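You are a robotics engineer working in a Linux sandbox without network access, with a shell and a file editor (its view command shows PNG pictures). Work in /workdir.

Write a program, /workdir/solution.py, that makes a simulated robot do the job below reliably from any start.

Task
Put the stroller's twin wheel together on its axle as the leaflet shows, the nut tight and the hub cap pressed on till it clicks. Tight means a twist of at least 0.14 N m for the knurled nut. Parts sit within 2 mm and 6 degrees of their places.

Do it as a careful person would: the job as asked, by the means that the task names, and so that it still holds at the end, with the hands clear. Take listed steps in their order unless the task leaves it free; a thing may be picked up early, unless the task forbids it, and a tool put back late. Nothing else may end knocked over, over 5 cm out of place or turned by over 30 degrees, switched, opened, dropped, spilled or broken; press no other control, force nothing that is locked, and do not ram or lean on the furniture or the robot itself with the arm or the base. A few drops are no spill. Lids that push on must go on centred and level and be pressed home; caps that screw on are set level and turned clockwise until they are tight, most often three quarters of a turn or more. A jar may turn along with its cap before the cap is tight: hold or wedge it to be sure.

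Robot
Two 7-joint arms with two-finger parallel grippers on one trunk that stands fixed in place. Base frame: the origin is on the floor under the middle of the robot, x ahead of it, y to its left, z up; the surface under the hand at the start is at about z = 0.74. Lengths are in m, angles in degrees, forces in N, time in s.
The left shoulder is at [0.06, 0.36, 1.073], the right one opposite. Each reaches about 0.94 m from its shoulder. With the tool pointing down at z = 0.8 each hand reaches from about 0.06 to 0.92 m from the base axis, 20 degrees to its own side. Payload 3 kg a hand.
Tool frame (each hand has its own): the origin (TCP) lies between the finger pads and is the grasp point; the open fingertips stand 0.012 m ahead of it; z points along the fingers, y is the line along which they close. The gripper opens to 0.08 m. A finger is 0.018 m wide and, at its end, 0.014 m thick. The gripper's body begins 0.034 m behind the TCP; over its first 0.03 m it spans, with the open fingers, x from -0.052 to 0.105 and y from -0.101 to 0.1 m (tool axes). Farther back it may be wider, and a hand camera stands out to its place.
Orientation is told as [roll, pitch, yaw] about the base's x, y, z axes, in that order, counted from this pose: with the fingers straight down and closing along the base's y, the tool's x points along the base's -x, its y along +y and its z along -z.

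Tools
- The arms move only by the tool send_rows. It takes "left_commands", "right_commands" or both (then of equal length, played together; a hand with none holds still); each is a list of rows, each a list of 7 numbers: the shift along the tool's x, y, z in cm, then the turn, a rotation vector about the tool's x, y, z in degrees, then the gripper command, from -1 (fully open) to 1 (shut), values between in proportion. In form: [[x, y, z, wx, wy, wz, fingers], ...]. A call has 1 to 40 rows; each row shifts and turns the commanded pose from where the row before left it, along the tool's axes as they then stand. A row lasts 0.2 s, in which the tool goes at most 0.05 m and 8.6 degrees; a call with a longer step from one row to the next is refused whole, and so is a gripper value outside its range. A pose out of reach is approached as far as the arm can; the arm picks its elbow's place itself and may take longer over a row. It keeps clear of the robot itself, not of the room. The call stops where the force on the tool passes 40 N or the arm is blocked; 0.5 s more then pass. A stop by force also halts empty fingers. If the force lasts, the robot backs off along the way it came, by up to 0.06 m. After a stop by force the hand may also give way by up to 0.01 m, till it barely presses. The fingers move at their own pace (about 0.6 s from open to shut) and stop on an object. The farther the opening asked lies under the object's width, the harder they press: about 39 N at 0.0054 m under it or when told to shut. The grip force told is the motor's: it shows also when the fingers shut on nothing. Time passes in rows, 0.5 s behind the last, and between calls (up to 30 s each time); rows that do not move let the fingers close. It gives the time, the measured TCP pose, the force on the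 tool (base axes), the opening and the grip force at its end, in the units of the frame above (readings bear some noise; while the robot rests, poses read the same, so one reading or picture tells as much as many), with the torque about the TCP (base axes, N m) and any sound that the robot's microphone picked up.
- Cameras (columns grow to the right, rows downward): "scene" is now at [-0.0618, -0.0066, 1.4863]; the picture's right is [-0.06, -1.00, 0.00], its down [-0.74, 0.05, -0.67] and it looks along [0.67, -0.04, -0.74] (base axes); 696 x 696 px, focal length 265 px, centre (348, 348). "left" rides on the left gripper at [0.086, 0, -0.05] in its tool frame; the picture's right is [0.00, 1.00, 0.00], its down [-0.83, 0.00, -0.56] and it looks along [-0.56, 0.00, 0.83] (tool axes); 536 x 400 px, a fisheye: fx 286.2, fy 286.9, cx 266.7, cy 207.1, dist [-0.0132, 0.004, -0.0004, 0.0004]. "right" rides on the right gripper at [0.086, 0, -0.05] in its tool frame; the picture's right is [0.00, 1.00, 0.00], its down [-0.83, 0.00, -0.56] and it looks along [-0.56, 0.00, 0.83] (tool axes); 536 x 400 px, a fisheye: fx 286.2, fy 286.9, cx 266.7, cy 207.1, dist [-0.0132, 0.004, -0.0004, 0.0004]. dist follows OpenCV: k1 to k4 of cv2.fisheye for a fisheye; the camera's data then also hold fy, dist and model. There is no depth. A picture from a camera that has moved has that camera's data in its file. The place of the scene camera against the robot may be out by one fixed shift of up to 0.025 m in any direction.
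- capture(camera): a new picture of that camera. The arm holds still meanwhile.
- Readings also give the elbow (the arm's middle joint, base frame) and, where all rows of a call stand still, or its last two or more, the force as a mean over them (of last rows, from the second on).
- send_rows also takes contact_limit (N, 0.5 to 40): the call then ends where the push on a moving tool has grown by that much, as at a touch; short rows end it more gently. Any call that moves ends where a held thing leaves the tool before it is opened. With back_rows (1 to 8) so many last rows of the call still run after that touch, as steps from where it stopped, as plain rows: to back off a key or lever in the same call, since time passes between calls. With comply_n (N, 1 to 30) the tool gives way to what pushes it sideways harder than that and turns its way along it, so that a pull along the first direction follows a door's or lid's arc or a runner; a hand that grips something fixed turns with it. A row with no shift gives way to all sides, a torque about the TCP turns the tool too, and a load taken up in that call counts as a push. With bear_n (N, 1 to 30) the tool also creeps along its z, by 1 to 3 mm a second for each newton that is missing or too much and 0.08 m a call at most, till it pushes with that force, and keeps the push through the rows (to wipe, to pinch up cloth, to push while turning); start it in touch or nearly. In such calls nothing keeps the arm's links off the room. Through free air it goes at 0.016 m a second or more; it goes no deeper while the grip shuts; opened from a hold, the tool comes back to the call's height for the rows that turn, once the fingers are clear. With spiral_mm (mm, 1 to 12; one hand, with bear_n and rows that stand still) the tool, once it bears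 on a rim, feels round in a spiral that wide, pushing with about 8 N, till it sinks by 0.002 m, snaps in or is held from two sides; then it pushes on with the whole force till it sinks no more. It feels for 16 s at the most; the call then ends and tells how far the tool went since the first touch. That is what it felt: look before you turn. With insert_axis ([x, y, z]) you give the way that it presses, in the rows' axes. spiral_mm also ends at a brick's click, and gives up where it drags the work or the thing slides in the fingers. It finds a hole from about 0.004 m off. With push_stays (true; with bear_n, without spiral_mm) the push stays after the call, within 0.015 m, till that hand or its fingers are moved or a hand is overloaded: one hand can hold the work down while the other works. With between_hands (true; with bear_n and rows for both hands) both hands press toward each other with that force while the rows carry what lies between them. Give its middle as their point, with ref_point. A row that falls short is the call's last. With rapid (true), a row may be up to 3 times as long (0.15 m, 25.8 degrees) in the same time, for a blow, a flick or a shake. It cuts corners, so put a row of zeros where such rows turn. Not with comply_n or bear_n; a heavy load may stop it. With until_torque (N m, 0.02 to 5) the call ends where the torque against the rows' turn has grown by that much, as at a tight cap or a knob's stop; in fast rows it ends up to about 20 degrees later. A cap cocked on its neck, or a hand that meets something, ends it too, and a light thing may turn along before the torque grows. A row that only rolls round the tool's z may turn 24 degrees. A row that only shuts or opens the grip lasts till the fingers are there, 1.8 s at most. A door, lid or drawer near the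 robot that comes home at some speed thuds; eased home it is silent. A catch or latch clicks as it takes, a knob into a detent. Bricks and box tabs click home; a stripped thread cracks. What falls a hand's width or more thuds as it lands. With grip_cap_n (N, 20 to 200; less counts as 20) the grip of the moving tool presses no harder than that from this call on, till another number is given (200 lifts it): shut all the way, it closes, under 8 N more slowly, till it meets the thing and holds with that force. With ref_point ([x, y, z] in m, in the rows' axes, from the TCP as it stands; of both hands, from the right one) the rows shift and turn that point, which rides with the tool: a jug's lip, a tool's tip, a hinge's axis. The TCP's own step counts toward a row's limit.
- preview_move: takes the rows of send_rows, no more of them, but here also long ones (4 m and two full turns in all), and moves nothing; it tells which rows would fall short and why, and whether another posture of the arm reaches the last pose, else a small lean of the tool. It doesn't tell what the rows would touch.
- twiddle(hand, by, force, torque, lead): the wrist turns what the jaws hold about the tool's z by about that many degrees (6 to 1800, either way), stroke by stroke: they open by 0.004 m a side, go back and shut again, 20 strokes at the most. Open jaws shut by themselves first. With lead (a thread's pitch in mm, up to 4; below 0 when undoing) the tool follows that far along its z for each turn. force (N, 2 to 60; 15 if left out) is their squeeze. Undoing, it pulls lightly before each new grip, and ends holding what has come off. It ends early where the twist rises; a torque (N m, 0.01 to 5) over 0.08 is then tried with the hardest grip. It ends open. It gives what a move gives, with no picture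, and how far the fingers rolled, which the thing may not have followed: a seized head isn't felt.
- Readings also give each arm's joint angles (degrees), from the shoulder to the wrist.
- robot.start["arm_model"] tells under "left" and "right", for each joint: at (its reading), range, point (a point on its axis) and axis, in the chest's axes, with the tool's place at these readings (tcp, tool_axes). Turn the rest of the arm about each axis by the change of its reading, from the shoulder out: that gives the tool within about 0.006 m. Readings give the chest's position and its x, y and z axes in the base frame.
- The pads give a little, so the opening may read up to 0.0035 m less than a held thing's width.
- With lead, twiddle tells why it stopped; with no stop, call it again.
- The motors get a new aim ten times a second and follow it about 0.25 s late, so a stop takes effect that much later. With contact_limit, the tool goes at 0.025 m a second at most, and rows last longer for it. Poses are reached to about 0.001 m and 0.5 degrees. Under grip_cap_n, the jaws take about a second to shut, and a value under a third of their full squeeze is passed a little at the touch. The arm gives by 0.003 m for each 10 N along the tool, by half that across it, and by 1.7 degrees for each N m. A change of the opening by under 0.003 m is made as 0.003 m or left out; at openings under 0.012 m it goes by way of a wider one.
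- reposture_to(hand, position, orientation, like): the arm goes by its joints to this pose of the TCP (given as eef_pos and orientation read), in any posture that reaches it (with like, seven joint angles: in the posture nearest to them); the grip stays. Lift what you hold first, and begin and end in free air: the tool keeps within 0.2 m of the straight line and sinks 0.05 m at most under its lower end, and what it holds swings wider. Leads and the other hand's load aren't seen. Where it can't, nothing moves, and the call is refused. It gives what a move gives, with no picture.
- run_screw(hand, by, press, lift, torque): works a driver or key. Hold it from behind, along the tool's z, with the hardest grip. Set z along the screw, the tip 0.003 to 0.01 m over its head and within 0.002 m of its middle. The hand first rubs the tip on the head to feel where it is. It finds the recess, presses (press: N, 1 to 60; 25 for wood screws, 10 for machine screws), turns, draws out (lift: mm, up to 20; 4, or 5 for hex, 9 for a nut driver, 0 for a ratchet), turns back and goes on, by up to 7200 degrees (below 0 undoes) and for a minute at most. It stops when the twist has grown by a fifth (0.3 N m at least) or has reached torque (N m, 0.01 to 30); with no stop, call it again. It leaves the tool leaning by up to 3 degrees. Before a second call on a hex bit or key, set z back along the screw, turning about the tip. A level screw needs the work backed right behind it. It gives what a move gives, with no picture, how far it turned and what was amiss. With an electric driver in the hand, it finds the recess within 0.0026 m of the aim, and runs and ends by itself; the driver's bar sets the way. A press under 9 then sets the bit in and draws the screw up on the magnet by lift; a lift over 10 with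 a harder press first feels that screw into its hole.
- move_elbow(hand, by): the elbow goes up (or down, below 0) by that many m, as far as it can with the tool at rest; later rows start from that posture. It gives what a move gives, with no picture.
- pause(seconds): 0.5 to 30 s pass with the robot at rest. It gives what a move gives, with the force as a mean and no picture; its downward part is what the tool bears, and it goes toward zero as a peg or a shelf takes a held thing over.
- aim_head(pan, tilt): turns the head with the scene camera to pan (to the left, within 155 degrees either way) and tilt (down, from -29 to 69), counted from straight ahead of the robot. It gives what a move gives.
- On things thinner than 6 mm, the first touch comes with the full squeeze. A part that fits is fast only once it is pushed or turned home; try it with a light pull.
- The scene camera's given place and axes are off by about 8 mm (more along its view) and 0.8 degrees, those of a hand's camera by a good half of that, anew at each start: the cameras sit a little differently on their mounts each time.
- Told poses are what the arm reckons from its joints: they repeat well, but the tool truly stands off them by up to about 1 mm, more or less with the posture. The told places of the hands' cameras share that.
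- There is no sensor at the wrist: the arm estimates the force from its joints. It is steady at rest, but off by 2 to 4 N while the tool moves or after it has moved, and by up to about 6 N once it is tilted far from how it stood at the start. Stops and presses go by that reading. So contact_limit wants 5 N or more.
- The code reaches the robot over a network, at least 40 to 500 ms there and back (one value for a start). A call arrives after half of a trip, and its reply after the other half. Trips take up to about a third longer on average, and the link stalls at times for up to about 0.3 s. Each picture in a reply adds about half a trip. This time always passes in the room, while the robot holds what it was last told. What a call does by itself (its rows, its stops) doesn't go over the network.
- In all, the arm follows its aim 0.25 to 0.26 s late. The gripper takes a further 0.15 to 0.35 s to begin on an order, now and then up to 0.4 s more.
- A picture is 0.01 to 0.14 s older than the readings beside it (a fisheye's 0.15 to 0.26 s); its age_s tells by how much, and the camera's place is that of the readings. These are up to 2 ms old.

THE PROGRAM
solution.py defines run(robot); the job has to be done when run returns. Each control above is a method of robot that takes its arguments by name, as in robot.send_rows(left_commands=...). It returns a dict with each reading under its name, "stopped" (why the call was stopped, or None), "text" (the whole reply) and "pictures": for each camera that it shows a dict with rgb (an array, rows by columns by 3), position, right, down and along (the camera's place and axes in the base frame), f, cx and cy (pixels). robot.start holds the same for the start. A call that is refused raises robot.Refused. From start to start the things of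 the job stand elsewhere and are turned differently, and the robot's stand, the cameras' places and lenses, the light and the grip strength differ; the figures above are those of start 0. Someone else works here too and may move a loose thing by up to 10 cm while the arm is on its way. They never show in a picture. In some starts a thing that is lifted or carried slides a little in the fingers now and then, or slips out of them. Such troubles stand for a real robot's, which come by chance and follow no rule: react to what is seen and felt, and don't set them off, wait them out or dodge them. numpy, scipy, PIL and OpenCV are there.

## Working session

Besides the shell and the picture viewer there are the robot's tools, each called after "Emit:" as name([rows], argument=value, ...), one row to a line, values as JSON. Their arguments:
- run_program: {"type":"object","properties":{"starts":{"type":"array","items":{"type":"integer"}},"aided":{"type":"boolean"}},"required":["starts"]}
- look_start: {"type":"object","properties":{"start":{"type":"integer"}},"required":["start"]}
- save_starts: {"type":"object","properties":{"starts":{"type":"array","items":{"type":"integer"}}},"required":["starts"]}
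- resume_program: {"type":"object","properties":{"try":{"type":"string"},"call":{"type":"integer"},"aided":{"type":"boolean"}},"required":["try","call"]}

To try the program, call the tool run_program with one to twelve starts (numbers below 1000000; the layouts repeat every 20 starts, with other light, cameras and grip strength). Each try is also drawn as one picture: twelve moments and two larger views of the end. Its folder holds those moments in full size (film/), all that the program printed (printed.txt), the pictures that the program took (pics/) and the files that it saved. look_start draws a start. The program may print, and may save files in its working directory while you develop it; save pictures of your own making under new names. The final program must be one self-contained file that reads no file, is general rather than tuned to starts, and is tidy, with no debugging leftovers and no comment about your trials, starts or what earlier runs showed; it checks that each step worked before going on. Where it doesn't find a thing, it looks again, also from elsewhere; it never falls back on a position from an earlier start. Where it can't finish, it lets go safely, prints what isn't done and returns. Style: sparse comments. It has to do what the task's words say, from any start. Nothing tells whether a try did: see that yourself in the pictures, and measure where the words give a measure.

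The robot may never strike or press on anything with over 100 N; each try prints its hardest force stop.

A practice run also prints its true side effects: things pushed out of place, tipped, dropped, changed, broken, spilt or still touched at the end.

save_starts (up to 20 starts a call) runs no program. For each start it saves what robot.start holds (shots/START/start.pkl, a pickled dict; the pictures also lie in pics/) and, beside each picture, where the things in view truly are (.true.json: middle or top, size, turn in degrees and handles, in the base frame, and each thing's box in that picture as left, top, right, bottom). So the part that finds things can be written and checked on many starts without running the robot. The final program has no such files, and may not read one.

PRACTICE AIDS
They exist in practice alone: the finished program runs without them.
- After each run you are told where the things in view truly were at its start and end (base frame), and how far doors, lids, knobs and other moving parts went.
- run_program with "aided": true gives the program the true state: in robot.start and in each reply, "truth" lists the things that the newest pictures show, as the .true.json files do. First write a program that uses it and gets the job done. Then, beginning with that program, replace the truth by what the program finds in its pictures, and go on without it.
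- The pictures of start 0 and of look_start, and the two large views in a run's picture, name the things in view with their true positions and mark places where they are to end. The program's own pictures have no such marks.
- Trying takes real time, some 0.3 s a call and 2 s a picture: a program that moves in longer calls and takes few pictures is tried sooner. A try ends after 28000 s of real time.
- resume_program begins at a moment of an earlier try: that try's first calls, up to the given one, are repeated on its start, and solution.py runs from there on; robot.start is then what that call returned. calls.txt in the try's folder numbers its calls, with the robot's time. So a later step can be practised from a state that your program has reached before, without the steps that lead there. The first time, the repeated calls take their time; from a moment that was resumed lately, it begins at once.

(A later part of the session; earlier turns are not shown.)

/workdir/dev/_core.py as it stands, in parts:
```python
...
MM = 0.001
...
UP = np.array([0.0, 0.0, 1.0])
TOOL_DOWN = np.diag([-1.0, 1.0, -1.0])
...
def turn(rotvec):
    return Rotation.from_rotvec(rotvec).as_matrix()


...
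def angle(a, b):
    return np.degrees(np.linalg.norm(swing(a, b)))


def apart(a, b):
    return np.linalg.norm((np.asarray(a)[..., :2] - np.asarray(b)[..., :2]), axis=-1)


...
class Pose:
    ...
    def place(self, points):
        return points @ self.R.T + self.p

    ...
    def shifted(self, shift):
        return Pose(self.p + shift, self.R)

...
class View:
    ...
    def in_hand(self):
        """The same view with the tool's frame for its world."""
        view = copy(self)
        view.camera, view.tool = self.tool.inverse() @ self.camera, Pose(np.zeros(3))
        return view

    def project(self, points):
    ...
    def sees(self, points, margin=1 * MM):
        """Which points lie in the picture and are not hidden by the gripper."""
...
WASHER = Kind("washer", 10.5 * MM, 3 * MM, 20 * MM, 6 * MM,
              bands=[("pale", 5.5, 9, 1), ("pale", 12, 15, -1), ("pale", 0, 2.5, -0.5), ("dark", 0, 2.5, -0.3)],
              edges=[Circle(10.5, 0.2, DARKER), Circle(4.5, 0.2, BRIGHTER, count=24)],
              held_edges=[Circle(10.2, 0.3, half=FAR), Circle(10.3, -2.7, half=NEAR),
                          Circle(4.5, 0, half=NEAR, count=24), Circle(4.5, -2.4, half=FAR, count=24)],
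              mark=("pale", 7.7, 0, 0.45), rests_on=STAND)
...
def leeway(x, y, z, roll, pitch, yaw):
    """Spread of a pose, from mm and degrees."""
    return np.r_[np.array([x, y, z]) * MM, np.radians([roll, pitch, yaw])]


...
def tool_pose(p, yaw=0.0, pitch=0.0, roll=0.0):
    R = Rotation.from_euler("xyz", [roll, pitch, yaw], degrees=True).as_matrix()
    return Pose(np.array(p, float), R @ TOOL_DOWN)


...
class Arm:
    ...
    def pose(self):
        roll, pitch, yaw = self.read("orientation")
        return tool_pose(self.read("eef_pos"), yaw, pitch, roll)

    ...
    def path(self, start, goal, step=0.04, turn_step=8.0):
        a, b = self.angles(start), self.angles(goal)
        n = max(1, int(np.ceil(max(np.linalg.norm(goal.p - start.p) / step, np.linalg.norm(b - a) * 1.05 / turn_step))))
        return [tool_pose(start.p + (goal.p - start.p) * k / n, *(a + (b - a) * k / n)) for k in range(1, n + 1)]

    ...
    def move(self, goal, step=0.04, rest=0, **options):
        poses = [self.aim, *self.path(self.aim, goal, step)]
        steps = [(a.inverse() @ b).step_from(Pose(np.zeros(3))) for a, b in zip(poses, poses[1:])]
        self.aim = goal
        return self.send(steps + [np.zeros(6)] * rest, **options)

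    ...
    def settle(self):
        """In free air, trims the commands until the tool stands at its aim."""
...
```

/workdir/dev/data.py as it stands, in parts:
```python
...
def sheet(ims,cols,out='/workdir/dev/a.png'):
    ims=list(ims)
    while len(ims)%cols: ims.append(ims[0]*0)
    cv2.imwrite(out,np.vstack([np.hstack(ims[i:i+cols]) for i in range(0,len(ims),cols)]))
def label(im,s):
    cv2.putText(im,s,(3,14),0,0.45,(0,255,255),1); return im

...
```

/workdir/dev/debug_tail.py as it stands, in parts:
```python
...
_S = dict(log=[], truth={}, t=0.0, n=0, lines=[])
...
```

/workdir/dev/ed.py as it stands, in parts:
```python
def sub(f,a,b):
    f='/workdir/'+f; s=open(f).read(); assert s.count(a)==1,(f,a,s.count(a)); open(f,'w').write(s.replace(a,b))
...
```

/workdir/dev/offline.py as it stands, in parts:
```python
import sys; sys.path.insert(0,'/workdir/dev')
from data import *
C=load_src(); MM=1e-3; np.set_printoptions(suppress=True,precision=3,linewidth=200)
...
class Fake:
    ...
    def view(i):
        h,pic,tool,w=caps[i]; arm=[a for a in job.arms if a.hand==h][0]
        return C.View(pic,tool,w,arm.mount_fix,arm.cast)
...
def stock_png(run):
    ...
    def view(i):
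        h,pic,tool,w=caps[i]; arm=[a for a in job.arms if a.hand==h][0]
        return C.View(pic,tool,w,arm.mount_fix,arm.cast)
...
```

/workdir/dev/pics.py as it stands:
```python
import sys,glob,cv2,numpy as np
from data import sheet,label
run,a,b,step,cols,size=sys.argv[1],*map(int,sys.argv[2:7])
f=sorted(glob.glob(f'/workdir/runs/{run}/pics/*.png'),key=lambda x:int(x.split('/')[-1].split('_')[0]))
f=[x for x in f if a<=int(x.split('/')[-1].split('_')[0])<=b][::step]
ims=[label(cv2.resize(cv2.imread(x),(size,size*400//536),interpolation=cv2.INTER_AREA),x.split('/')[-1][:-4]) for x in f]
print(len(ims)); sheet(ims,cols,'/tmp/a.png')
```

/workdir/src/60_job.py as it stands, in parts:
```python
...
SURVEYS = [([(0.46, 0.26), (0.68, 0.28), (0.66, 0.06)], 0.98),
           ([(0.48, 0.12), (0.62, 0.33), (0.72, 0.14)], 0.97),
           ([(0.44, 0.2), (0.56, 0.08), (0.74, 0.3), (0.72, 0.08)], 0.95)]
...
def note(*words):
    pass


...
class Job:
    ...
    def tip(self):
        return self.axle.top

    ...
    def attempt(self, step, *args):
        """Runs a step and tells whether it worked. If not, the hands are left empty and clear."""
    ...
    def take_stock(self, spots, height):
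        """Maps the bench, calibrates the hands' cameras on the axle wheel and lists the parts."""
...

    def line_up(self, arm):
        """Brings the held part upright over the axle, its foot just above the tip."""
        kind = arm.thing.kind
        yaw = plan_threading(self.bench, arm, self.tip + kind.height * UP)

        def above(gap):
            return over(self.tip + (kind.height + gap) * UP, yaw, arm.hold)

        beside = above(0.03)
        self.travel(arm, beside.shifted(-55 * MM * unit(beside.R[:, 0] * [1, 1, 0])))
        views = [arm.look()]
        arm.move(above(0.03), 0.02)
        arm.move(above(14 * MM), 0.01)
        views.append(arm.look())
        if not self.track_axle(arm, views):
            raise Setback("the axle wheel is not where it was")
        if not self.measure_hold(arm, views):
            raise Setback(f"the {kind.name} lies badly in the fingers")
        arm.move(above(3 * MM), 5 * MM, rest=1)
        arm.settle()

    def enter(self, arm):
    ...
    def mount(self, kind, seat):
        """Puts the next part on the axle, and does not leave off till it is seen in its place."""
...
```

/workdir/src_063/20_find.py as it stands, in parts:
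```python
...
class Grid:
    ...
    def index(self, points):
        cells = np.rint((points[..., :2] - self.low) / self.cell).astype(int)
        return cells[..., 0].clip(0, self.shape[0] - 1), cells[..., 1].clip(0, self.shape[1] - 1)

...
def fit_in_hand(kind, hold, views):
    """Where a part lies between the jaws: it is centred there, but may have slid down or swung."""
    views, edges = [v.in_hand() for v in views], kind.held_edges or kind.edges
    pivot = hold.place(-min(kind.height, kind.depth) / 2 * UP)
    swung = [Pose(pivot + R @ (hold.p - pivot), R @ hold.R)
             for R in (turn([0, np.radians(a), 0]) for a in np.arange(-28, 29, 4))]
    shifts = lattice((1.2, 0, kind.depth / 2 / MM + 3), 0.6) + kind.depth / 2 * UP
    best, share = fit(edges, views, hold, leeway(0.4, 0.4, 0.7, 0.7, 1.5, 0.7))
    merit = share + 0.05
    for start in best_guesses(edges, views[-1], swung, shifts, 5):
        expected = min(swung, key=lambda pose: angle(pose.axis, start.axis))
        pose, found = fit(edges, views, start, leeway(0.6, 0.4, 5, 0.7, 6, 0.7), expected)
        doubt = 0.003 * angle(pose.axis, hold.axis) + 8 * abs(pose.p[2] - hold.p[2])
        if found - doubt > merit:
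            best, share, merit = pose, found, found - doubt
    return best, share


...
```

```bash
cd /workdir/dev; export OMP_NUM_THREADS=1; python3 - <<'E'
from ed import *
sub('src/20_find.py','''    """Where a part lies between the jaws: it is centred there, but may have slid down or swung."""
    views, edges = [v.in_hand() for v in views], kind.held_edges or kind.edges
    pivot = hold.place(-min(kind.height, kind.depth) / 2 * UP)
    swung = [Pose(pivot + R @ (hold.p - pivot), R @ hold.R)
             for R in (turn([0, np.radians(a), 0]) for a in np.arange(-28, 29, 4))]
''','''    """Where a part lies between the jaws: it is centred there, but may have slid, swung or, if thin, gone askew."""
    views, edges = [v.in_hand() for v in views], kind.held_edges or kind.edges
    pivot = hold.place(-min(kind.height, kind.depth) / 2 * UP)
    skews = range(-24, 25, 8) if kind is WASHER else [0]
    swung = [Pose(pivot + R @ (hold.p - pivot), R @ hold.R)
             for R in (turn(np.radians([skew, a, 0])) for a in range(-28, 29, 4) for skew in skews)]
''')
sub('src/20_find.py','''leeway(0.6, 0.4, 5, 0.7, 6, 0.7), expected)''','''leeway(0.6, 0.4, 5, 0.7 + max(skews) / 8, 6, 0.7), expected)''')
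E
cat > /tmp/t3.py <<'E'
import sys,time; sys.path.insert(0,'/workdir/dev')
from offline import *
job=stock_png('063_start914')
V=lambda n: job.view(job.nums.index(n))
hold=C.Pose(np.array([0,0,0.0095]),C.TOOL_DOWN.T.copy())
for ns in ((663,667),(671,),(678,),(502,506)):
    t0=time.time()
    h=hold if ns[0]>600 else hold.shifted([0,0,-0.003])
    p,s=C.fit_in_hand(C.WASHER,h,[V(n) for n in ns])
    print(ns,p.p*1e3,p.axis,s,time.time()-t0)
E
time python3 /tmp/t3.py; ls ../runs | grep -E "^0(5[0-9]|6)" | tr '\n' ' '; sed -n 1,40p t_hand5.py
```

```text
(663, 667) [-0.504  0.597  5.758] [-0.015  0.235 -0.972] 0.7831925420294704 0.19406414031982422
(671,) [-0.438  0.543  5.643] [-0.015  0.244 -0.97 ] 0.8033398953404505 0.16163086891174316
(678,) [-0.512  0.567  5.712] [-0.011  0.244 -0.97 ] 0.8002602244470789 0.1605968475341797
(502, 506) [-0.333  0.283  5.388] [-0.003 -0.008 -1.   ] 0.7969718492795446 0.1863558292388916
050_start803 051_start805 052_start805 053_start1001 053_start1002 053_start1004 053_start1005 053_start1007 053_start1008 053_start1010 053_start1011 053_start1014 053_start1016 054_start1008 055_start1004 056_start820 056_start823 056_start825 056_start827 056_start828 056_start831 056_start832 056_start834 056_start836 056_start837 056_start838 056_start839 057_start831 058_start831 059_start1020 059_start1023 059_start1026 059_start1029 059_start1032 059_start1033 059_start1035 059_start1039 060_start1026 061_start1023 062_start1023 063_start900 063_start903 063_start906 063_start909 063_start911 063_start912 063_start914 063_start917 063_start921 063_start925 063_start928 063_start939 from offline import *
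job=stock('019_start2'); vs=[job.view(52),job.view(53)]
tool=C.tool_pose([0,0,0],0,-4); hold=C.Pose(np.array([0,0,-6*MM]),tool.R.T)
for v in (vs,[job.view(54)]):
    h,s=C.fit_in_hand(C.SPACER,hold,v); print(h.step_from(hold)*[1e3,1e3,1e3,57,57,57],s); hold=h
real	0m6.535s
user	0m6.541s
sys	0m0.303s
```

```bash
cd /workdir/dev; export OMP_NUM_THREADS=1; cat > /tmp/t4.py <<'E'
import sys,time; sys.path.insert(0,'/workdir/dev')
from offline import *
import cv2
job=stock_png('063_start914')
P=np.array([[0.477,0.038,0.750]])
ims=[]
for i,n in enumerate(job.nums):
    if n<860 or n>1700: continue
    import json
    pos=np.array(job.caps[i][1]['position'])
    if C.apart(pos,P[0])>0.17: continue
    v=job.view(i)
    if not v.sees(P)[0]: continue
    x,y=map(int,v.project(P)[0])
    im=cv2.copyMakeBorder(np.ascontiguousarray(job.caps[i][1]['rgb'][:,:,::-1]),30,30,30,30,0)[y:y+60,x:x+60]
    ims.append(label(cv2.resize(im,None,fx=2.5,fy=2.5,interpolation=cv2.INTER_CUBIC),str(n)))
print(len(ims)); sheet(ims[:50],10,'/tmp/a.png')
E
time python3 /tmp/t4.py
```

```text
59
real	0m8.599s
user	0m8.460s
sys	0m0.359s
```

View /tmp/a.png

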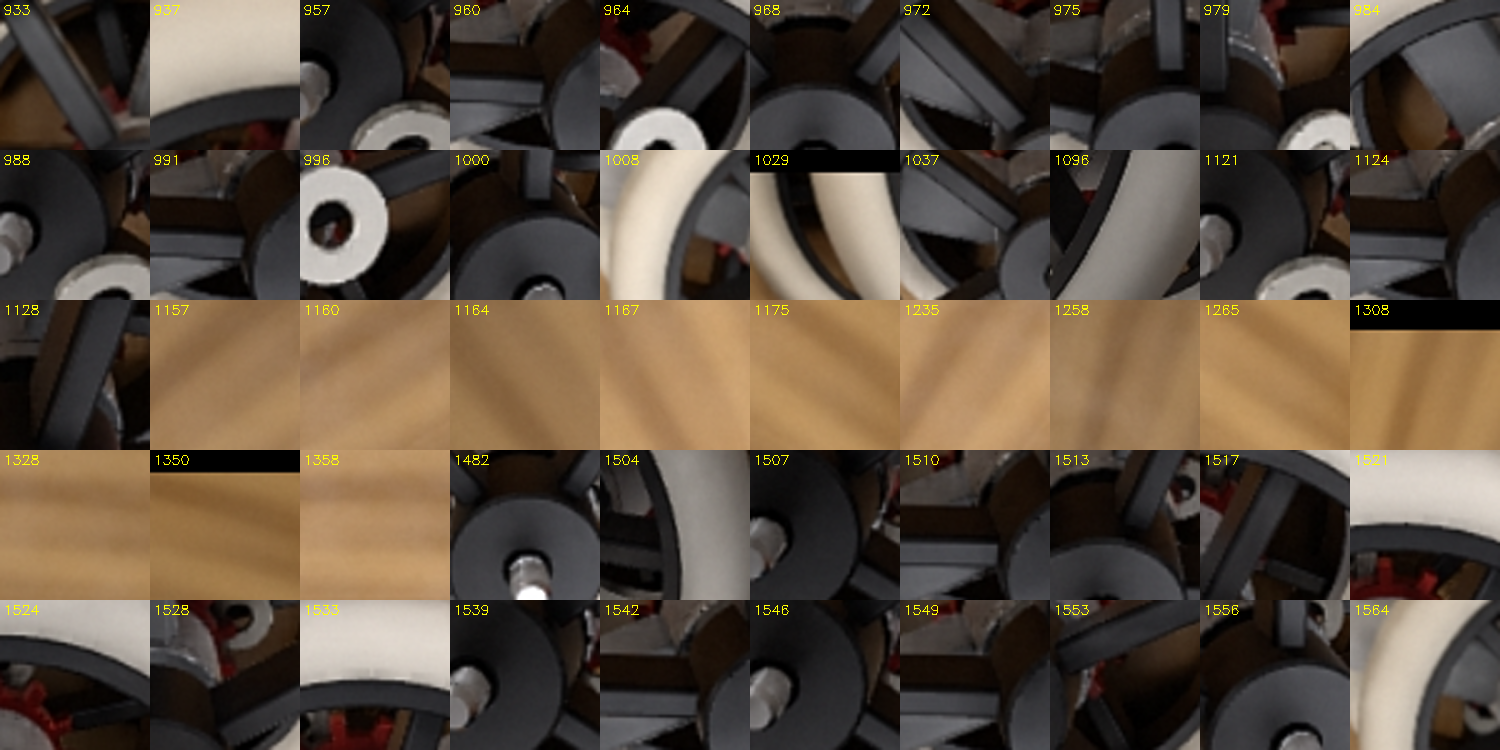

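```bash
cd /workdir/dev; export OMP_NUM_THREADS=1; python3 pics.py 063_start914 860 1010 1 7 230; cp /tmp/a.png /tmp/a1.png; python3 - <<'E'
import cv2
from data import sheet,label
ims=[label(cv2.imread(f'/workdir/runs/063_start914/pics/{n}.png'),n) for n in ('696_right','772_left','796_left','957_left','964_left','996_left')  if cv2.imread(f'/workdir/runs/063_start914/pics/{n}.png') is not None]
sheet(ims,3,'/tmp/a2.png')
E
```

```text
25
```

View /tmp/a1.png

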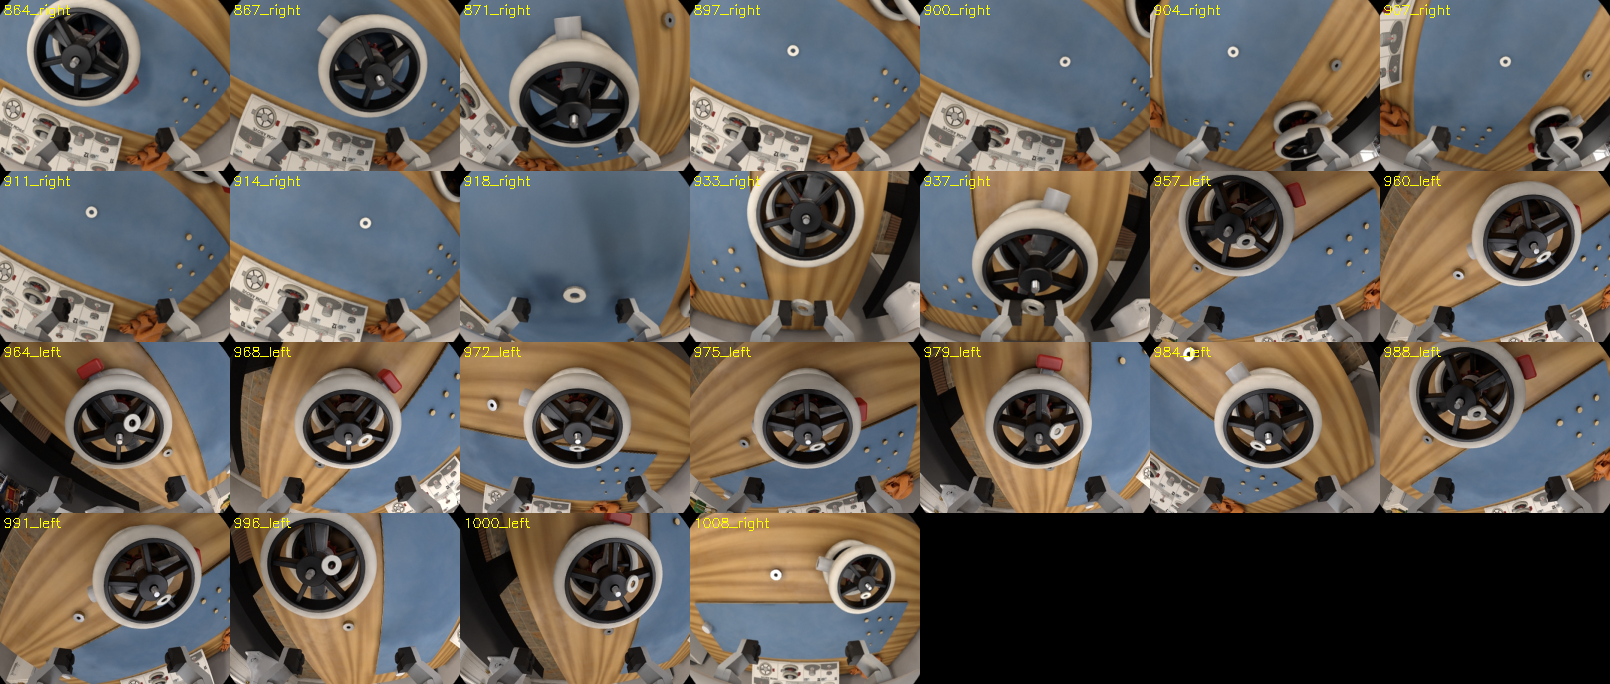

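```bash
cd /workdir/dev; export OMP_NUM_THREADS=1; cat > /tmp/t5.py <<'E'
import sys,time; sys.path.insert(0,'/workdir/dev')
from offline import *
import cv2
job=stock_png('063_start914')
V=lambda n: job.view(job.nums.index(n))
calls=[l.split() for l in open('/workdir/runs/063_start914/calls.txt')]
cc=[int(c[0]) for c in calls if c[3]=='capture']
print(len(cc),len(job.nums))
m=dict(zip(job.nums,cc))
for a,b in ((607,625),(647,663),(667,688),(918,957)):
    print(a,b,' '.join('%s:%s:%s'%(c[0],c[1],c[3][:4]) for c in calls[m[a]-1:m[b]]))
hold=C.Pose(np.array([0,0,0.0095]),C.TOOL_DOWN.T.copy())
for ns in ((933,937),):
    p,s=C.fit_in_hand(C.WASHER,hold,[V(n) for n in ns])
    print(ns,p.p*1e3,p.axis,s)
for n in (918,933,937): print(n,job.caps[job.nums.index(n)][2].p)
ims=[]
for n in (918,933,937):
    im=cv2.imread(f'/workdir/runs/063_start914/pics/{n}_right.png')
    ims.append(label(cv2.resize(im[260:390,190:355],None,fx=3,fy=3,interpolation=cv2.INTER_CUBIC),str(n)))
sheet(ims,3,'/tmp/a.png')
E
python3 /tmp/t5.py
```

```text
527 527
607 625 550:982.6:capt 551:984.9:send 552:986.3:send 553:987.6:send 554:988.9:send 555:990.2:send 556:991.6:send 557:994.9:send 558:996.0:send 559:997.8:send 560:999.7:send 561:1002.0:send 562:1003.4:send 563:1005.2:send 564:1006.5:send 565:1007.6:send 566:1010.0:send 567:1011.3:send 568:1011.7:capt
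647 663 589:1045.4:capt 590:1047.6:send 591:1048.9:send 592:1050.2:send 593:1051.6:send 594:1052.9:send 595:1054.2:send 596:1057.6:send 597:1058.7:send 598:1059.8:send 599:1061.5:send 600:1063.4:send 601:1065.7:send 602:1067.8:send 603:1070.1:send 604:1071.4:send 605:1071.8:capt
667 688 609:1076.5:capt 610:1079.0:send 611:1082.5:send 612:1083.9:send 613:1084.3:capt 614:1087.6:send 615:1088.9:send 616:1090.5:repo 617:1091.8:send 618:1093.2:send 619:1093.7:capt 620:1095.3:send 621:1097.1:send 622:1098.4:send 623:1099.7:send 624:1102.0:send 625:1104.2:send 626:1106.3:send 627:1108.5:send 628:1109.8:send 629:1110.2:capt
918 957 854:1452.8:capt 855:1455.3:send 856:1456.6:send 857:1458.0:send 858:1459.3:send 859:1460.6:send 860:1461.9:send 861:1465.3:send 862:1466.4:send 863:1467.5:send 864:1469.2:send 865:1471.2:send 866:1473.5:send 867:1476.5:send 868:1477.8:send 869:1478.2:capt 870:1479.9:send 871:1481.2:send 872:1482.4:send 873:1482.9:capt 874:1485.2:send 875:1486.5:send 876:1487.8:send 877:1489.1:send 878:1490.4:send 879:1491.7:send 880:1495.0:send 881:1496.8:send 882:1498.1:send 883:1500.2:send 884:1501.5:send 885:1504.4:send 886:1506.5:send 887:1509.0:repo 888:1510.9:send 889:1512.7:send 890:1514.3:repo 891:1515.7:send 892:1516.1:capt
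(933, 937) [0.443 0.143 6.37 ] [-0.009 -0.279 -0.96 ] 0.8363460073778671
918 [ 0.68  -0.04   0.774]
933 [0.457 0.12  0.92 ]
937 [0.458 0.065 0.881]
```

View /tmp/a.png

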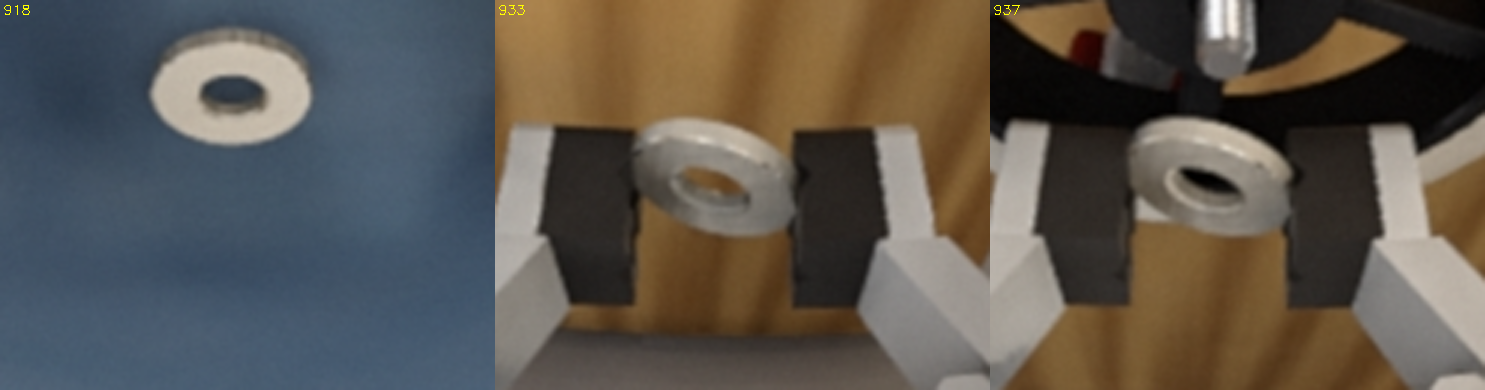

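```bash
cd /workdir/dev; cat small_tail.py; echo ------; cat c1023_tail.py; echo -----; cat build.py; echo ----; cat debug_tail.py; grep -n "^STEPS" -A4 ../src/10_vision.py
```

```text
_S['limit'], _S['flagw'] = 1900, 200
_P = {'washer': 0.45, 'bearing': 0.5, 'spacer sleeve': 0.6, 'knurled nut': 0.8, 'hub cap': 0.25}
_DONE = set()
_travel = Job.travel
def _drop_travel(self, arm, goal):
    name = arm.thing and arm.thing.kind.name
    if name in _P and id(arm.thing) not in _DONE and not self.on_axle(arm.carried):
        _DONE.add(id(arm.thing))
        rng = _S.setdefault('rng', np.random.default_rng(int(abs(self.arms[0].mount_fix[0]) * 1e9)))
        if rng.random() < _P[name]:
            if rng.random() < 0.4:
                arm.rise(arm.aim.p[2] + rng.uniform(0.02, 0.1)); nxt = arm.aim.shifted(0.04 * UP)
            else:
                self.park(self.arms[self.arms[0] is arm])
                safe = max(TRAVEL, *(0.885 - (BODY @ pose.R.T)[:, 2].min() for pose in (arm.aim, goal)))
                arm.rise(safe); way = arm.path(arm.aim, goal.shifted(max(0, safe - goal.p[2]) * UP), 0.03)
                k = int(rng.uniform(0, 0.7) * len(way))
                if k: _travel(self, arm, way[k - 1])
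                nxt = way[min(k + 2, len(way) - 1)]
            note('DROP', arm.carried)
            arm.opening = arm.span + 7 * MM
            arm.move(nxt, 0.03, rest=4)
    _travel(self, arm, goal)
Job.travel = _drop_travel
------


def _go(self):
    for arm in self.arms:
        arm.rise(TRAVEL); arm.move(tool_pose([min(arm.aim.p[0], 0.46), arm.aim.p[1], 0.98]))
    views = self.survey(*SURVEYS[0])
    top = Pose(np.array([0.479, 0.027, 0.841]))
    for arm in self.arms:
        vs, side, centre = [], SIDE[arm.hand], top.p
        for twist, height, aside in ((100, 0.98, 0), (45, 0.99, 0.09), (45, 0.99, -0.09), (10, 0.97, 0), (-35, 0.99, 0), (-80, 0.97, 0)):
            yaw = arm.middle_yaw(centre) + twist * side
            vs.append(self.view_from(arm, np.r_[centre[:2], height] + aside * yaw_turn(yaw)[:, 1], yaw))
        fix, pose, share = calibrate(vs, top, arm.mount_fix, 0.815)
        fix, pose, share = calibrate(vs, pose, fix, 0.815)
        note('cal', fix / MM, pose.p, share)
        arm.mount_fix = fix
        for v in views[arm]: v.remount(fix)
    self.bench = bench = Bench(joined(views), Thing(AXLE, Pose(np.array([0.479, 0.027, 0.766]))))
    for kind, seat in STEPS[:10]:
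        t = Thing(kind, top); bench.things.append(t); bench.add_to_axle(t, seat)
    bench.things += [Thing(CAP, Pose(np.array([0.563, -0.071, 0.779])), lost=True)]
    for kind, seat in STEPS[10:]:
        note("==", kind.name)
        self.mount(kind, seat)
Job.work = _go
_S['limit'] = 600
-----
import glob,sys,re
src='\n\n'.join(open(f).read() for f in sorted(glob.glob('/workdir/src/[0-9]*.py')))
if len(sys.argv)>1 and sys.argv[1]=='final':
    src=re.sub(r'def note\(\*words\):\n    pass\n\n\n','',src)
    src=re.sub(r'(?m)^ *note\(.*\n','',src)
    src=src.replace('except TROUBLES as trouble:\n            self.recover()','except TROUBLES:\n            self.recover()')
else:
    src+=open('/workdir/dev/debug_tail.py').read()
    for extra in sys.argv[1:]: src+=open('/workdir/dev/'+extra+'_tail.py').read()
compile(src,'solution.py','exec')
open('/workdir/solution.py','w').write(src)
print(len(src.splitlines()),'lines')
----


# ======== practice logging (not part of the final program)
import pickle as _pickle, traceback as _tb, time as _time
_S = dict(log=[], truth={}, t=0.0, n=0, lines=[])
_NAMES = {'twin wheel': 'axle wheel', 'axle wheel': 'axle wheel', 'loose wheel': 'loose wheel', 'brake ring': 'brake ring', 'washer': 'nylon washer', 'bearing': 'ball bearing',
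          'spacer sleeve': 'spacer sleeve', 'leg bracket': 'leg bracket', 'knurled nut': 'knurled nut', 'hub cap': 'hub cap'}
def Held(arm, kind, hold):
    return Thing(kind, arm.pose @ hold)
def _show(x):
    if not isinstance(x, Thing):
        return str(x)
    c = x.middle if not x.kind.handle else x.pose.place(31 * MM * UP)
    s = '[%s %.3f,%.3f,%.4f t%.0f q%.2f' % (x.kind.name.split()[-1][:5], *c, x.pose.tilt, x.score)
    ts = [t for t in _S.get('now', []) if t['name'] == _NAMES[x.kind.name]]
    if ts:
        t = min(ts, key=lambda t: np.linalg.norm(t['centre'] - c))
        s += ' err %.1f,%.1f,%.1f T%d' % (*((c - t['centre']) / MM), t['tilt'])
        if x.kind is NUT: s += ' axleyaw %s' % [t['yaw'] for t in _S['now'] if t['name'] == 'axle wheel']
    return s + ']'
def note(*w):
    np.set_printoptions(suppress=True, linewidth=200, precision=2)
    _S['lines'].append('%4.0f #%d p%d ' % (_S['t'], _S['n'], _S.get('pics', 0) - 1) + ' '.join(map(_show, w)))
class _Tap:
    def __init__(s, robot):
        s._r = robot; s.start = robot.start; s.Refused = robot.Refused
        _S['log'].append(('start', {}, robot.start))
    def __getattr__(s, name):
        f = getattr(s._r, name)
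        def call(**k):
            if _S['n'] > _S.get('limit', 1600): raise TimeoutError('call limit')
            r = f(**k); _S['n'] += 1
            _S['t'] = r.get('time_s', _S['t'])
            if name == 'capture':
                _S['pics'] = _S.get('pics', 0) + 1
                if 'truth' in r: _S['now'] = [t for t in r['truth'] if 'size' in t]
            _S['log'].append((name, k, r))
            odd = [key for key in r if 'leant' in key or 'slip' in key or ('reach' in key and name == 'send_rows')]
            st = r.get('stopped')
            if odd or (st and 'as much as was asked' not in st and 'until_torque' not in k and 'spiral_mm' not in k): note('!!', (st or '')[:170], odd)
            if r.get('heard'): note('HEARD', r['heard'])
            return r
        return call
_run = run
def run(robot):
    t0 = _time.process_time()
    try:
        _run(_Tap(robot))
    except Exception:
        note('CRASH', _tb.format_exc()[-900:]); print(_tb.format_exc()[-600:])
    finally:
        open('log.txt', 'w').write('\n'.join(_S['lines']) + '\n')
        _pickle.dump(_S['log'], open('tap.pkl', 'wb'))
        print('cpu %.0f s; flags:' % (_time.process_time() - t0), ' | '.join(l[5:90].replace("SETBACK the","") for l in _S["lines"] if "left the tool" not in l and any(k in l for k in ("SETBACK", "!!", "COAX", "NOT ENT")))[:_S.get("flagw", 400)], 'spirals', sum('SPIRAL' in l for l in _S['lines']))
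294:STEPS = [(RING, 8 * MM), (WASHER, 11 * MM), (BEARING, 18 * MM), (SPACER, 40 * MM), (BRACKET, 45 * MM),
295-         (BEARING, 47 * MM), (WASHER, 50 * MM), (WHEEL, 75 * MM), (WASHER, 78 * MM), (NUT, 92 * MM), (CAP, 98 * MM)]
296-
297-
298-# ---------------------------------------------------------------- fitting models to edges
```

```bash
cd /workdir/dev; export OMP_NUM_THREADS=1; sed -i 's/if n<860 or n>1700: continue/if n<1900: continue/' /tmp/t4.py; sed -i 's/ims\[:50\]/ims[-40:]/' /tmp/t4.py; python3 /tmp/t4.py
```

```text
60
```

View /tmp/a.png

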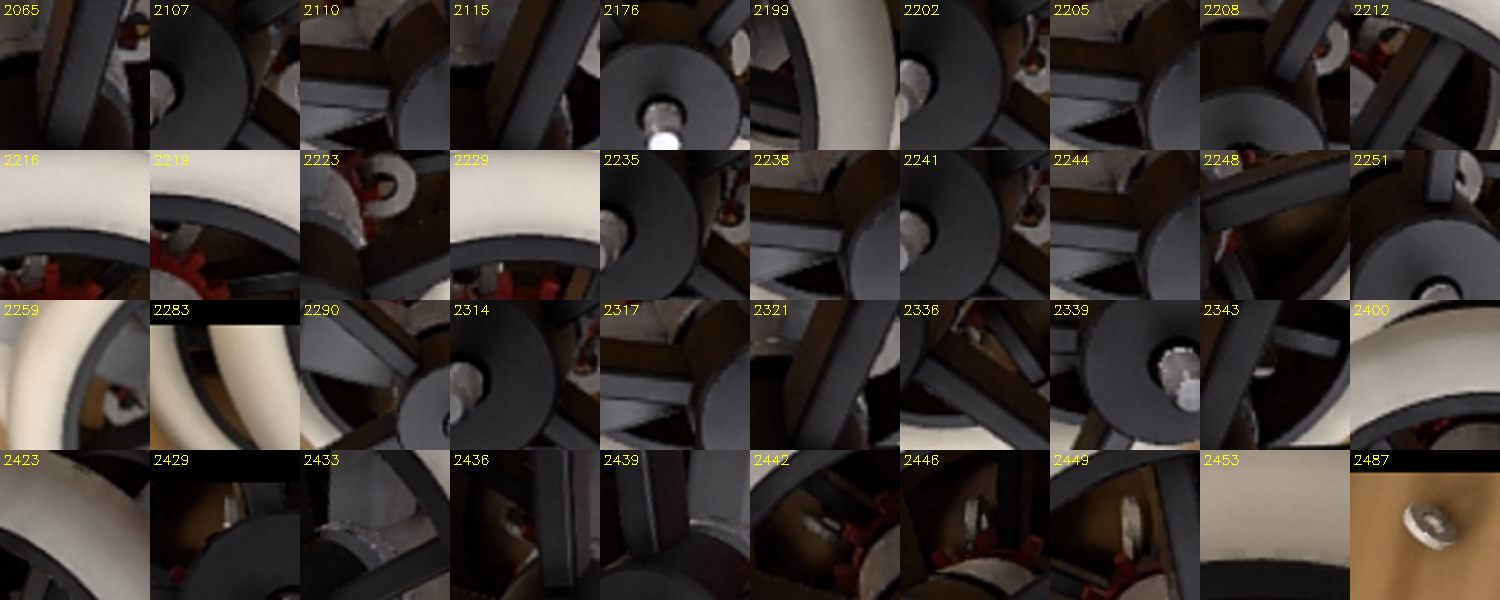

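```bash
cd /workdir/dev; export OMP_NUM_THREADS=1; python3 - <<'E'
from ed import *
sub('src/60_job.py','''    def line_up(self, arm):
        """Brings the held part upright over the axle, its foot just above the tip."""
        kind = arm.thing.kind
''','''    def line_up(self, arm, replan=True):
        """Brings the held part upright over the axle, its foot just above the tip."""
        kind, planned = arm.thing.kind, arm.hold.axis
''')
sub('src/60_job.py','''        arm.move(above(3 * MM), 5 * MM, rest=1)
        arm.settle()
''','''        if replan and angle(planned, arm.hold.axis) > 10:
            self.line_up(arm, False)
        else:
            arm.move(above(3 * MM), 5 * MM, rest=1)
            arm.settle()
''')
E
cat > flat_tail.py <<'E'


def _go(self):
    for arm in self.arms:
        arm.move(tool_pose([min(arm.aim.p[0], 0.46), arm.aim.p[1], 0.98]))
    self.take_stock(*SURVEYS[0])
    for k in (1, 2, 3):
        note("==", k)
        part = min((t for t in self.bench.things if t.kind is WASHER), key=lambda t: apart(t.pose.p, self.tip) - t.lost)
        self.attempt(self.move_aside, part, 0.04)
        part.lost = True
        self.mount(WASHER, 3 * k * MM)
Job.work = _go
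_S['limit'] = 600
E
cd ..; python3 dev/build.py flat
```

```text
2123 lines
```

Emit:
run_program(starts=[914,1040,1043,1051], aided=true)

```text
start 914: the program ran to its end; ended at 550 s after 311 calls; force stops 0; side effects: none; picture: runs/064_start914/film.png
truly, at the start (base frame, m): axle wheel middle [0.668, -0.069, 0.807], turned -89.0 degrees; brake ring middle [0.543, 0.052, 0.751], turned -71.0 degrees; nylon washer middle [0.62, 0.156, 0.759], turned -89.0 degrees; ball bearing middle [0.689, 0.192, 0.761], turned -89.0 degrees; spacer sleeve middle [0.775, 0.277, 0.761], turned 136.0 degrees; ball bearing middle [0.689, 0.252, 0.761], turned -89.0 degrees; nylon washer middle [0.619, 0.211, 0.759], turned -89.0 degrees; loose wheel middle [0.804, -0.271, 0.763], turned 91.0 degrees; nylon washer middle [0.618, 0.266, 0.759], turned -89.0 degrees; leg bracket middle [0.81, 0.033, 0.766], turned -76.0 degrees; knurled nut middle [0.551, -0.094, 0.752], turned -87.0 degrees; hub cap middle [0.677, -0.448, 0.765], turned -109.0 degrees; blue work board middle [0.708, -0.068, 0.749], turned -89.0 degrees; twin wheel leaflet middle [0.995, -0.09, 0.873], turned -91.0 degrees
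truly, at the end (base frame, m): axle wheel middle [0.668, -0.069, 0.807], turned -89.0 degrees; brake ring middle [0.543, 0.052, 0.751], turned -71.0 degrees; ball bearing middle [0.689, 0.192, 0.761], turned -89.0 degrees; spacer sleeve middle [0.775, 0.277, 0.761], turned 136.0 degrees; ball bearing middle [0.689, 0.252, 0.761], turned -89.0 degrees; nylon washer middle [0.668, -0.068, 0.78], turned -107.0 degrees; loose wheel middle [0.804, -0.271, 0.763], turned 91.0 degrees; nylon washer middle [0.668, -0.069, 0.783], turned -132.0 degrees; leg bracket middle [0.81, 0.033, 0.766], turned -76.0 degrees; knurled nut middle [0.551, -0.094, 0.752], turned -87.0 degrees; hub cap middle [0.677, -0.448, 0.765], turned -109.0 degrees; blue work board middle [0.708, -0.068, 0.749], turned -89.0 degrees
The twin wheel is assembled, with the nut tight and the cap clicked on.
cpu 13 s; flags:  spirals 0

start 1040: the program ran to its end; ended at 425 s after 305 calls; force stops 0; side effects: none; picture: runs/064_start1040/film.png
truly, at the start (base frame, m): axle wheel middle [0.618, -0.015, 0.807], turned -90.0 degrees; brake ring middle [0.481, 0.009, 0.744], turned 44.0 degrees; nylon washer middle [0.573, 0.21, 0.759], turned -90.0 degrees; ball bearing middle [0.643, 0.245, 0.761], turned -90.0 degrees; spacer sleeve middle [0.775, 0.257, 0.761], turned -20.0 degrees; ball bearing middle [0.643, 0.305, 0.761], turned -90.0 degrees; nylon washer middle [0.573, 0.265, 0.759], turned -90.0 degrees; loose wheel middle [0.693, -0.215, 0.763], turned -70.0 degrees; nylon washer middle [0.573, 0.32, 0.759], turned -90.0 degrees; leg bracket middle [0.763, 0.017, 0.766], turned -104.0 degrees; knurled nut middle [0.558, 0.091, 0.756], turned 163.0 degrees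; hub cap middle [0.561, -0.407, 0.765], turned -38.0 degrees; blue work board middle [0.658, -0.015, 0.749], turned -90.0 degrees
truly, at the end (base frame, m): axle wheel middle [0.618, -0.015, 0.807], turned -90.0 degrees; brake ring middle [0.481, 0.009, 0.744], turned 44.0 degrees; ball bearing middle [0.643, 0.245, 0.761], turned -90.0 degrees; spacer sleeve middle [0.775, 0.257, 0.761], turned -20.0 degrees; ball bearing middle [0.643, 0.305, 0.761], turned -90.0 degrees; loose wheel middle [0.693, -0.215, 0.763], turned -70.0 degrees; nylon washer middle [0.618, -0.014, 0.783], turned -123.0 degrees; leg bracket middle [0.763, 0.017, 0.766], turned -104.0 degrees; knurled nut middle [0.558, 0.091, 0.756], turned 163.0 degrees; hub cap middle [0.561, -0.407, 0.765], turned -38.0 degrees
The twin wheel is assembled, with the nut tight and the cap clicked on.
cpu 13 s; flags:  spirals 1

start 1043: the program ran to its end; ended at 446 s after 322 calls; force stops 0; side effects: none; picture: runs/064_start1043/film.png
truly, at the start (base frame, m): axle wheel middle [0.668, 0.035, 0.807], turned -90.0 degrees; brake ring middle [0.585, 0.17, 0.754], turned -171.0 degrees; nylon washer middle [0.623, 0.26, 0.759], turned -90.0 degrees; ball bearing middle [0.693, 0.295, 0.761], turned -90.0 degrees; spacer sleeve middle [0.874, 0.258, 0.746], turned -91.0 degrees; ball bearing middle [0.693, 0.355, 0.761], turned -90.0 degrees; nylon washer middle [0.623, 0.315, 0.759], turned -90.0 degrees; loose wheel middle [0.767, -0.177, 0.763], turned -122.0 degrees; nylon washer middle [0.623, 0.37, 0.759], turned -90.0 degrees; leg bracket middle [0.821, 0.135, 0.766], turned 108.0 degrees; knurled nut middle [0.552, -0.035, 0.753], turned 58.0 degrees; hub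 cap middle [0.706, -0.323, 0.765], turned 47.0 degrees; blue work board middle [0.708, 0.035, 0.749], turned -90.0 degrees
truly, at the end (base frame, m): axle wheel middle [0.668, 0.035, 0.807], turned -90.0 degrees; brake ring middle [0.585, 0.17, 0.754], turned -171.0 degrees; ball bearing middle [0.693, 0.295, 0.761], turned -90.0 degrees; spacer sleeve middle [0.874, 0.258, 0.746], turned -91.0 degrees; ball bearing middle [0.693, 0.355, 0.761], turned -90.0 degrees; loose wheel middle [0.767, -0.177, 0.763], turned -122.0 degrees; nylon washer middle [0.668, 0.035, 0.783], turned -116.0 degrees; leg bracket middle [0.821, 0.135, 0.766], turned 108.0 degrees; knurled nut middle [0.552, -0.035, 0.753], turned 58.0 degrees; hub cap middle [0.706, -0.323, 0.765], turned 47.0 degrees
The twin wheel is assembled, with the nut tight and the cap clicked on.
cpu 13 s; flags:  spirals 1

start 1051: the program ran to its end; ended at 563 s after 374 calls; force stops 0; side effects: none; picture: runs/064_start1051/film.png
truly, at the start (base frame, m): axle wheel middle [0.668, -0.065, 0.807], turned -90.0 degrees; brake ring middle [0.574, 0.067, 0.754], turned 75.0 degrees; nylon washer middle [0.623, 0.16, 0.759], turned -90.0 degrees; ball bearing middle [0.693, 0.195, 0.761], turned -90.0 degrees; spacer sleeve middle [0.835, 0.196, 0.761], turned -113.0 degrees; ball bearing middle [0.693, 0.255, 0.761], turned -90.0 degrees; nylon washer middle [0.623, 0.215, 0.759], turned -90.0 degrees; loose wheel middle [0.77, -0.257, 0.763], turned -116.0 degrees; nylon washer middle [0.623, 0.27, 0.759], turned -90.0 degrees; leg bracket middle [0.81, 0.02, 0.766], turned 80.0 degrees; knurled nut middle [0.513, -0.081, 0.746], turned 68.0 degrees; hub cap middle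 [0.592, -0.379, 0.765], turned 150.0 degrees; blue work board middle [0.708, -0.065, 0.749], turned -90.0 degrees
truly, at the end (base frame, m): axle wheel middle [0.668, -0.064, 0.807], turned -90.0 degrees; brake ring middle [0.574, 0.067, 0.754], turned 75.0 degrees; nylon washer middle [0.668, -0.064, 0.777], turned -120.0 degrees; ball bearing middle [0.693, 0.195, 0.761], turned -90.0 degrees; spacer sleeve middle [0.835, 0.196, 0.761], turned -113.0 degrees; ball bearing middle [0.693, 0.255, 0.761], turned -90.0 degrees; loose wheel middle [0.77, -0.257, 0.763], turned -116.0 degrees; nylon washer middle [0.668, -0.065, 0.783], turned -113.0 degrees; leg bracket middle [0.81, 0.02, 0.766], turned 80.0 degrees; knurled nut middle [0.513, -0.081, 0.746], turned 68.0 degrees; hub cap middle [0.592, -0.379, 0.765], turned 150.0 degrees; blue work board middle [0.708, -0.065, 0.749], turned -90.0 degrees
The twin wheel is assembled, with the nut tight and the cap clicked on.
cpu 14 s; flags: #200 p36  washer slipped out of the fingers | #257 p46  washer slipped out of the fingers | #302 p53  washer slipped out of the fingers spirals 0
```

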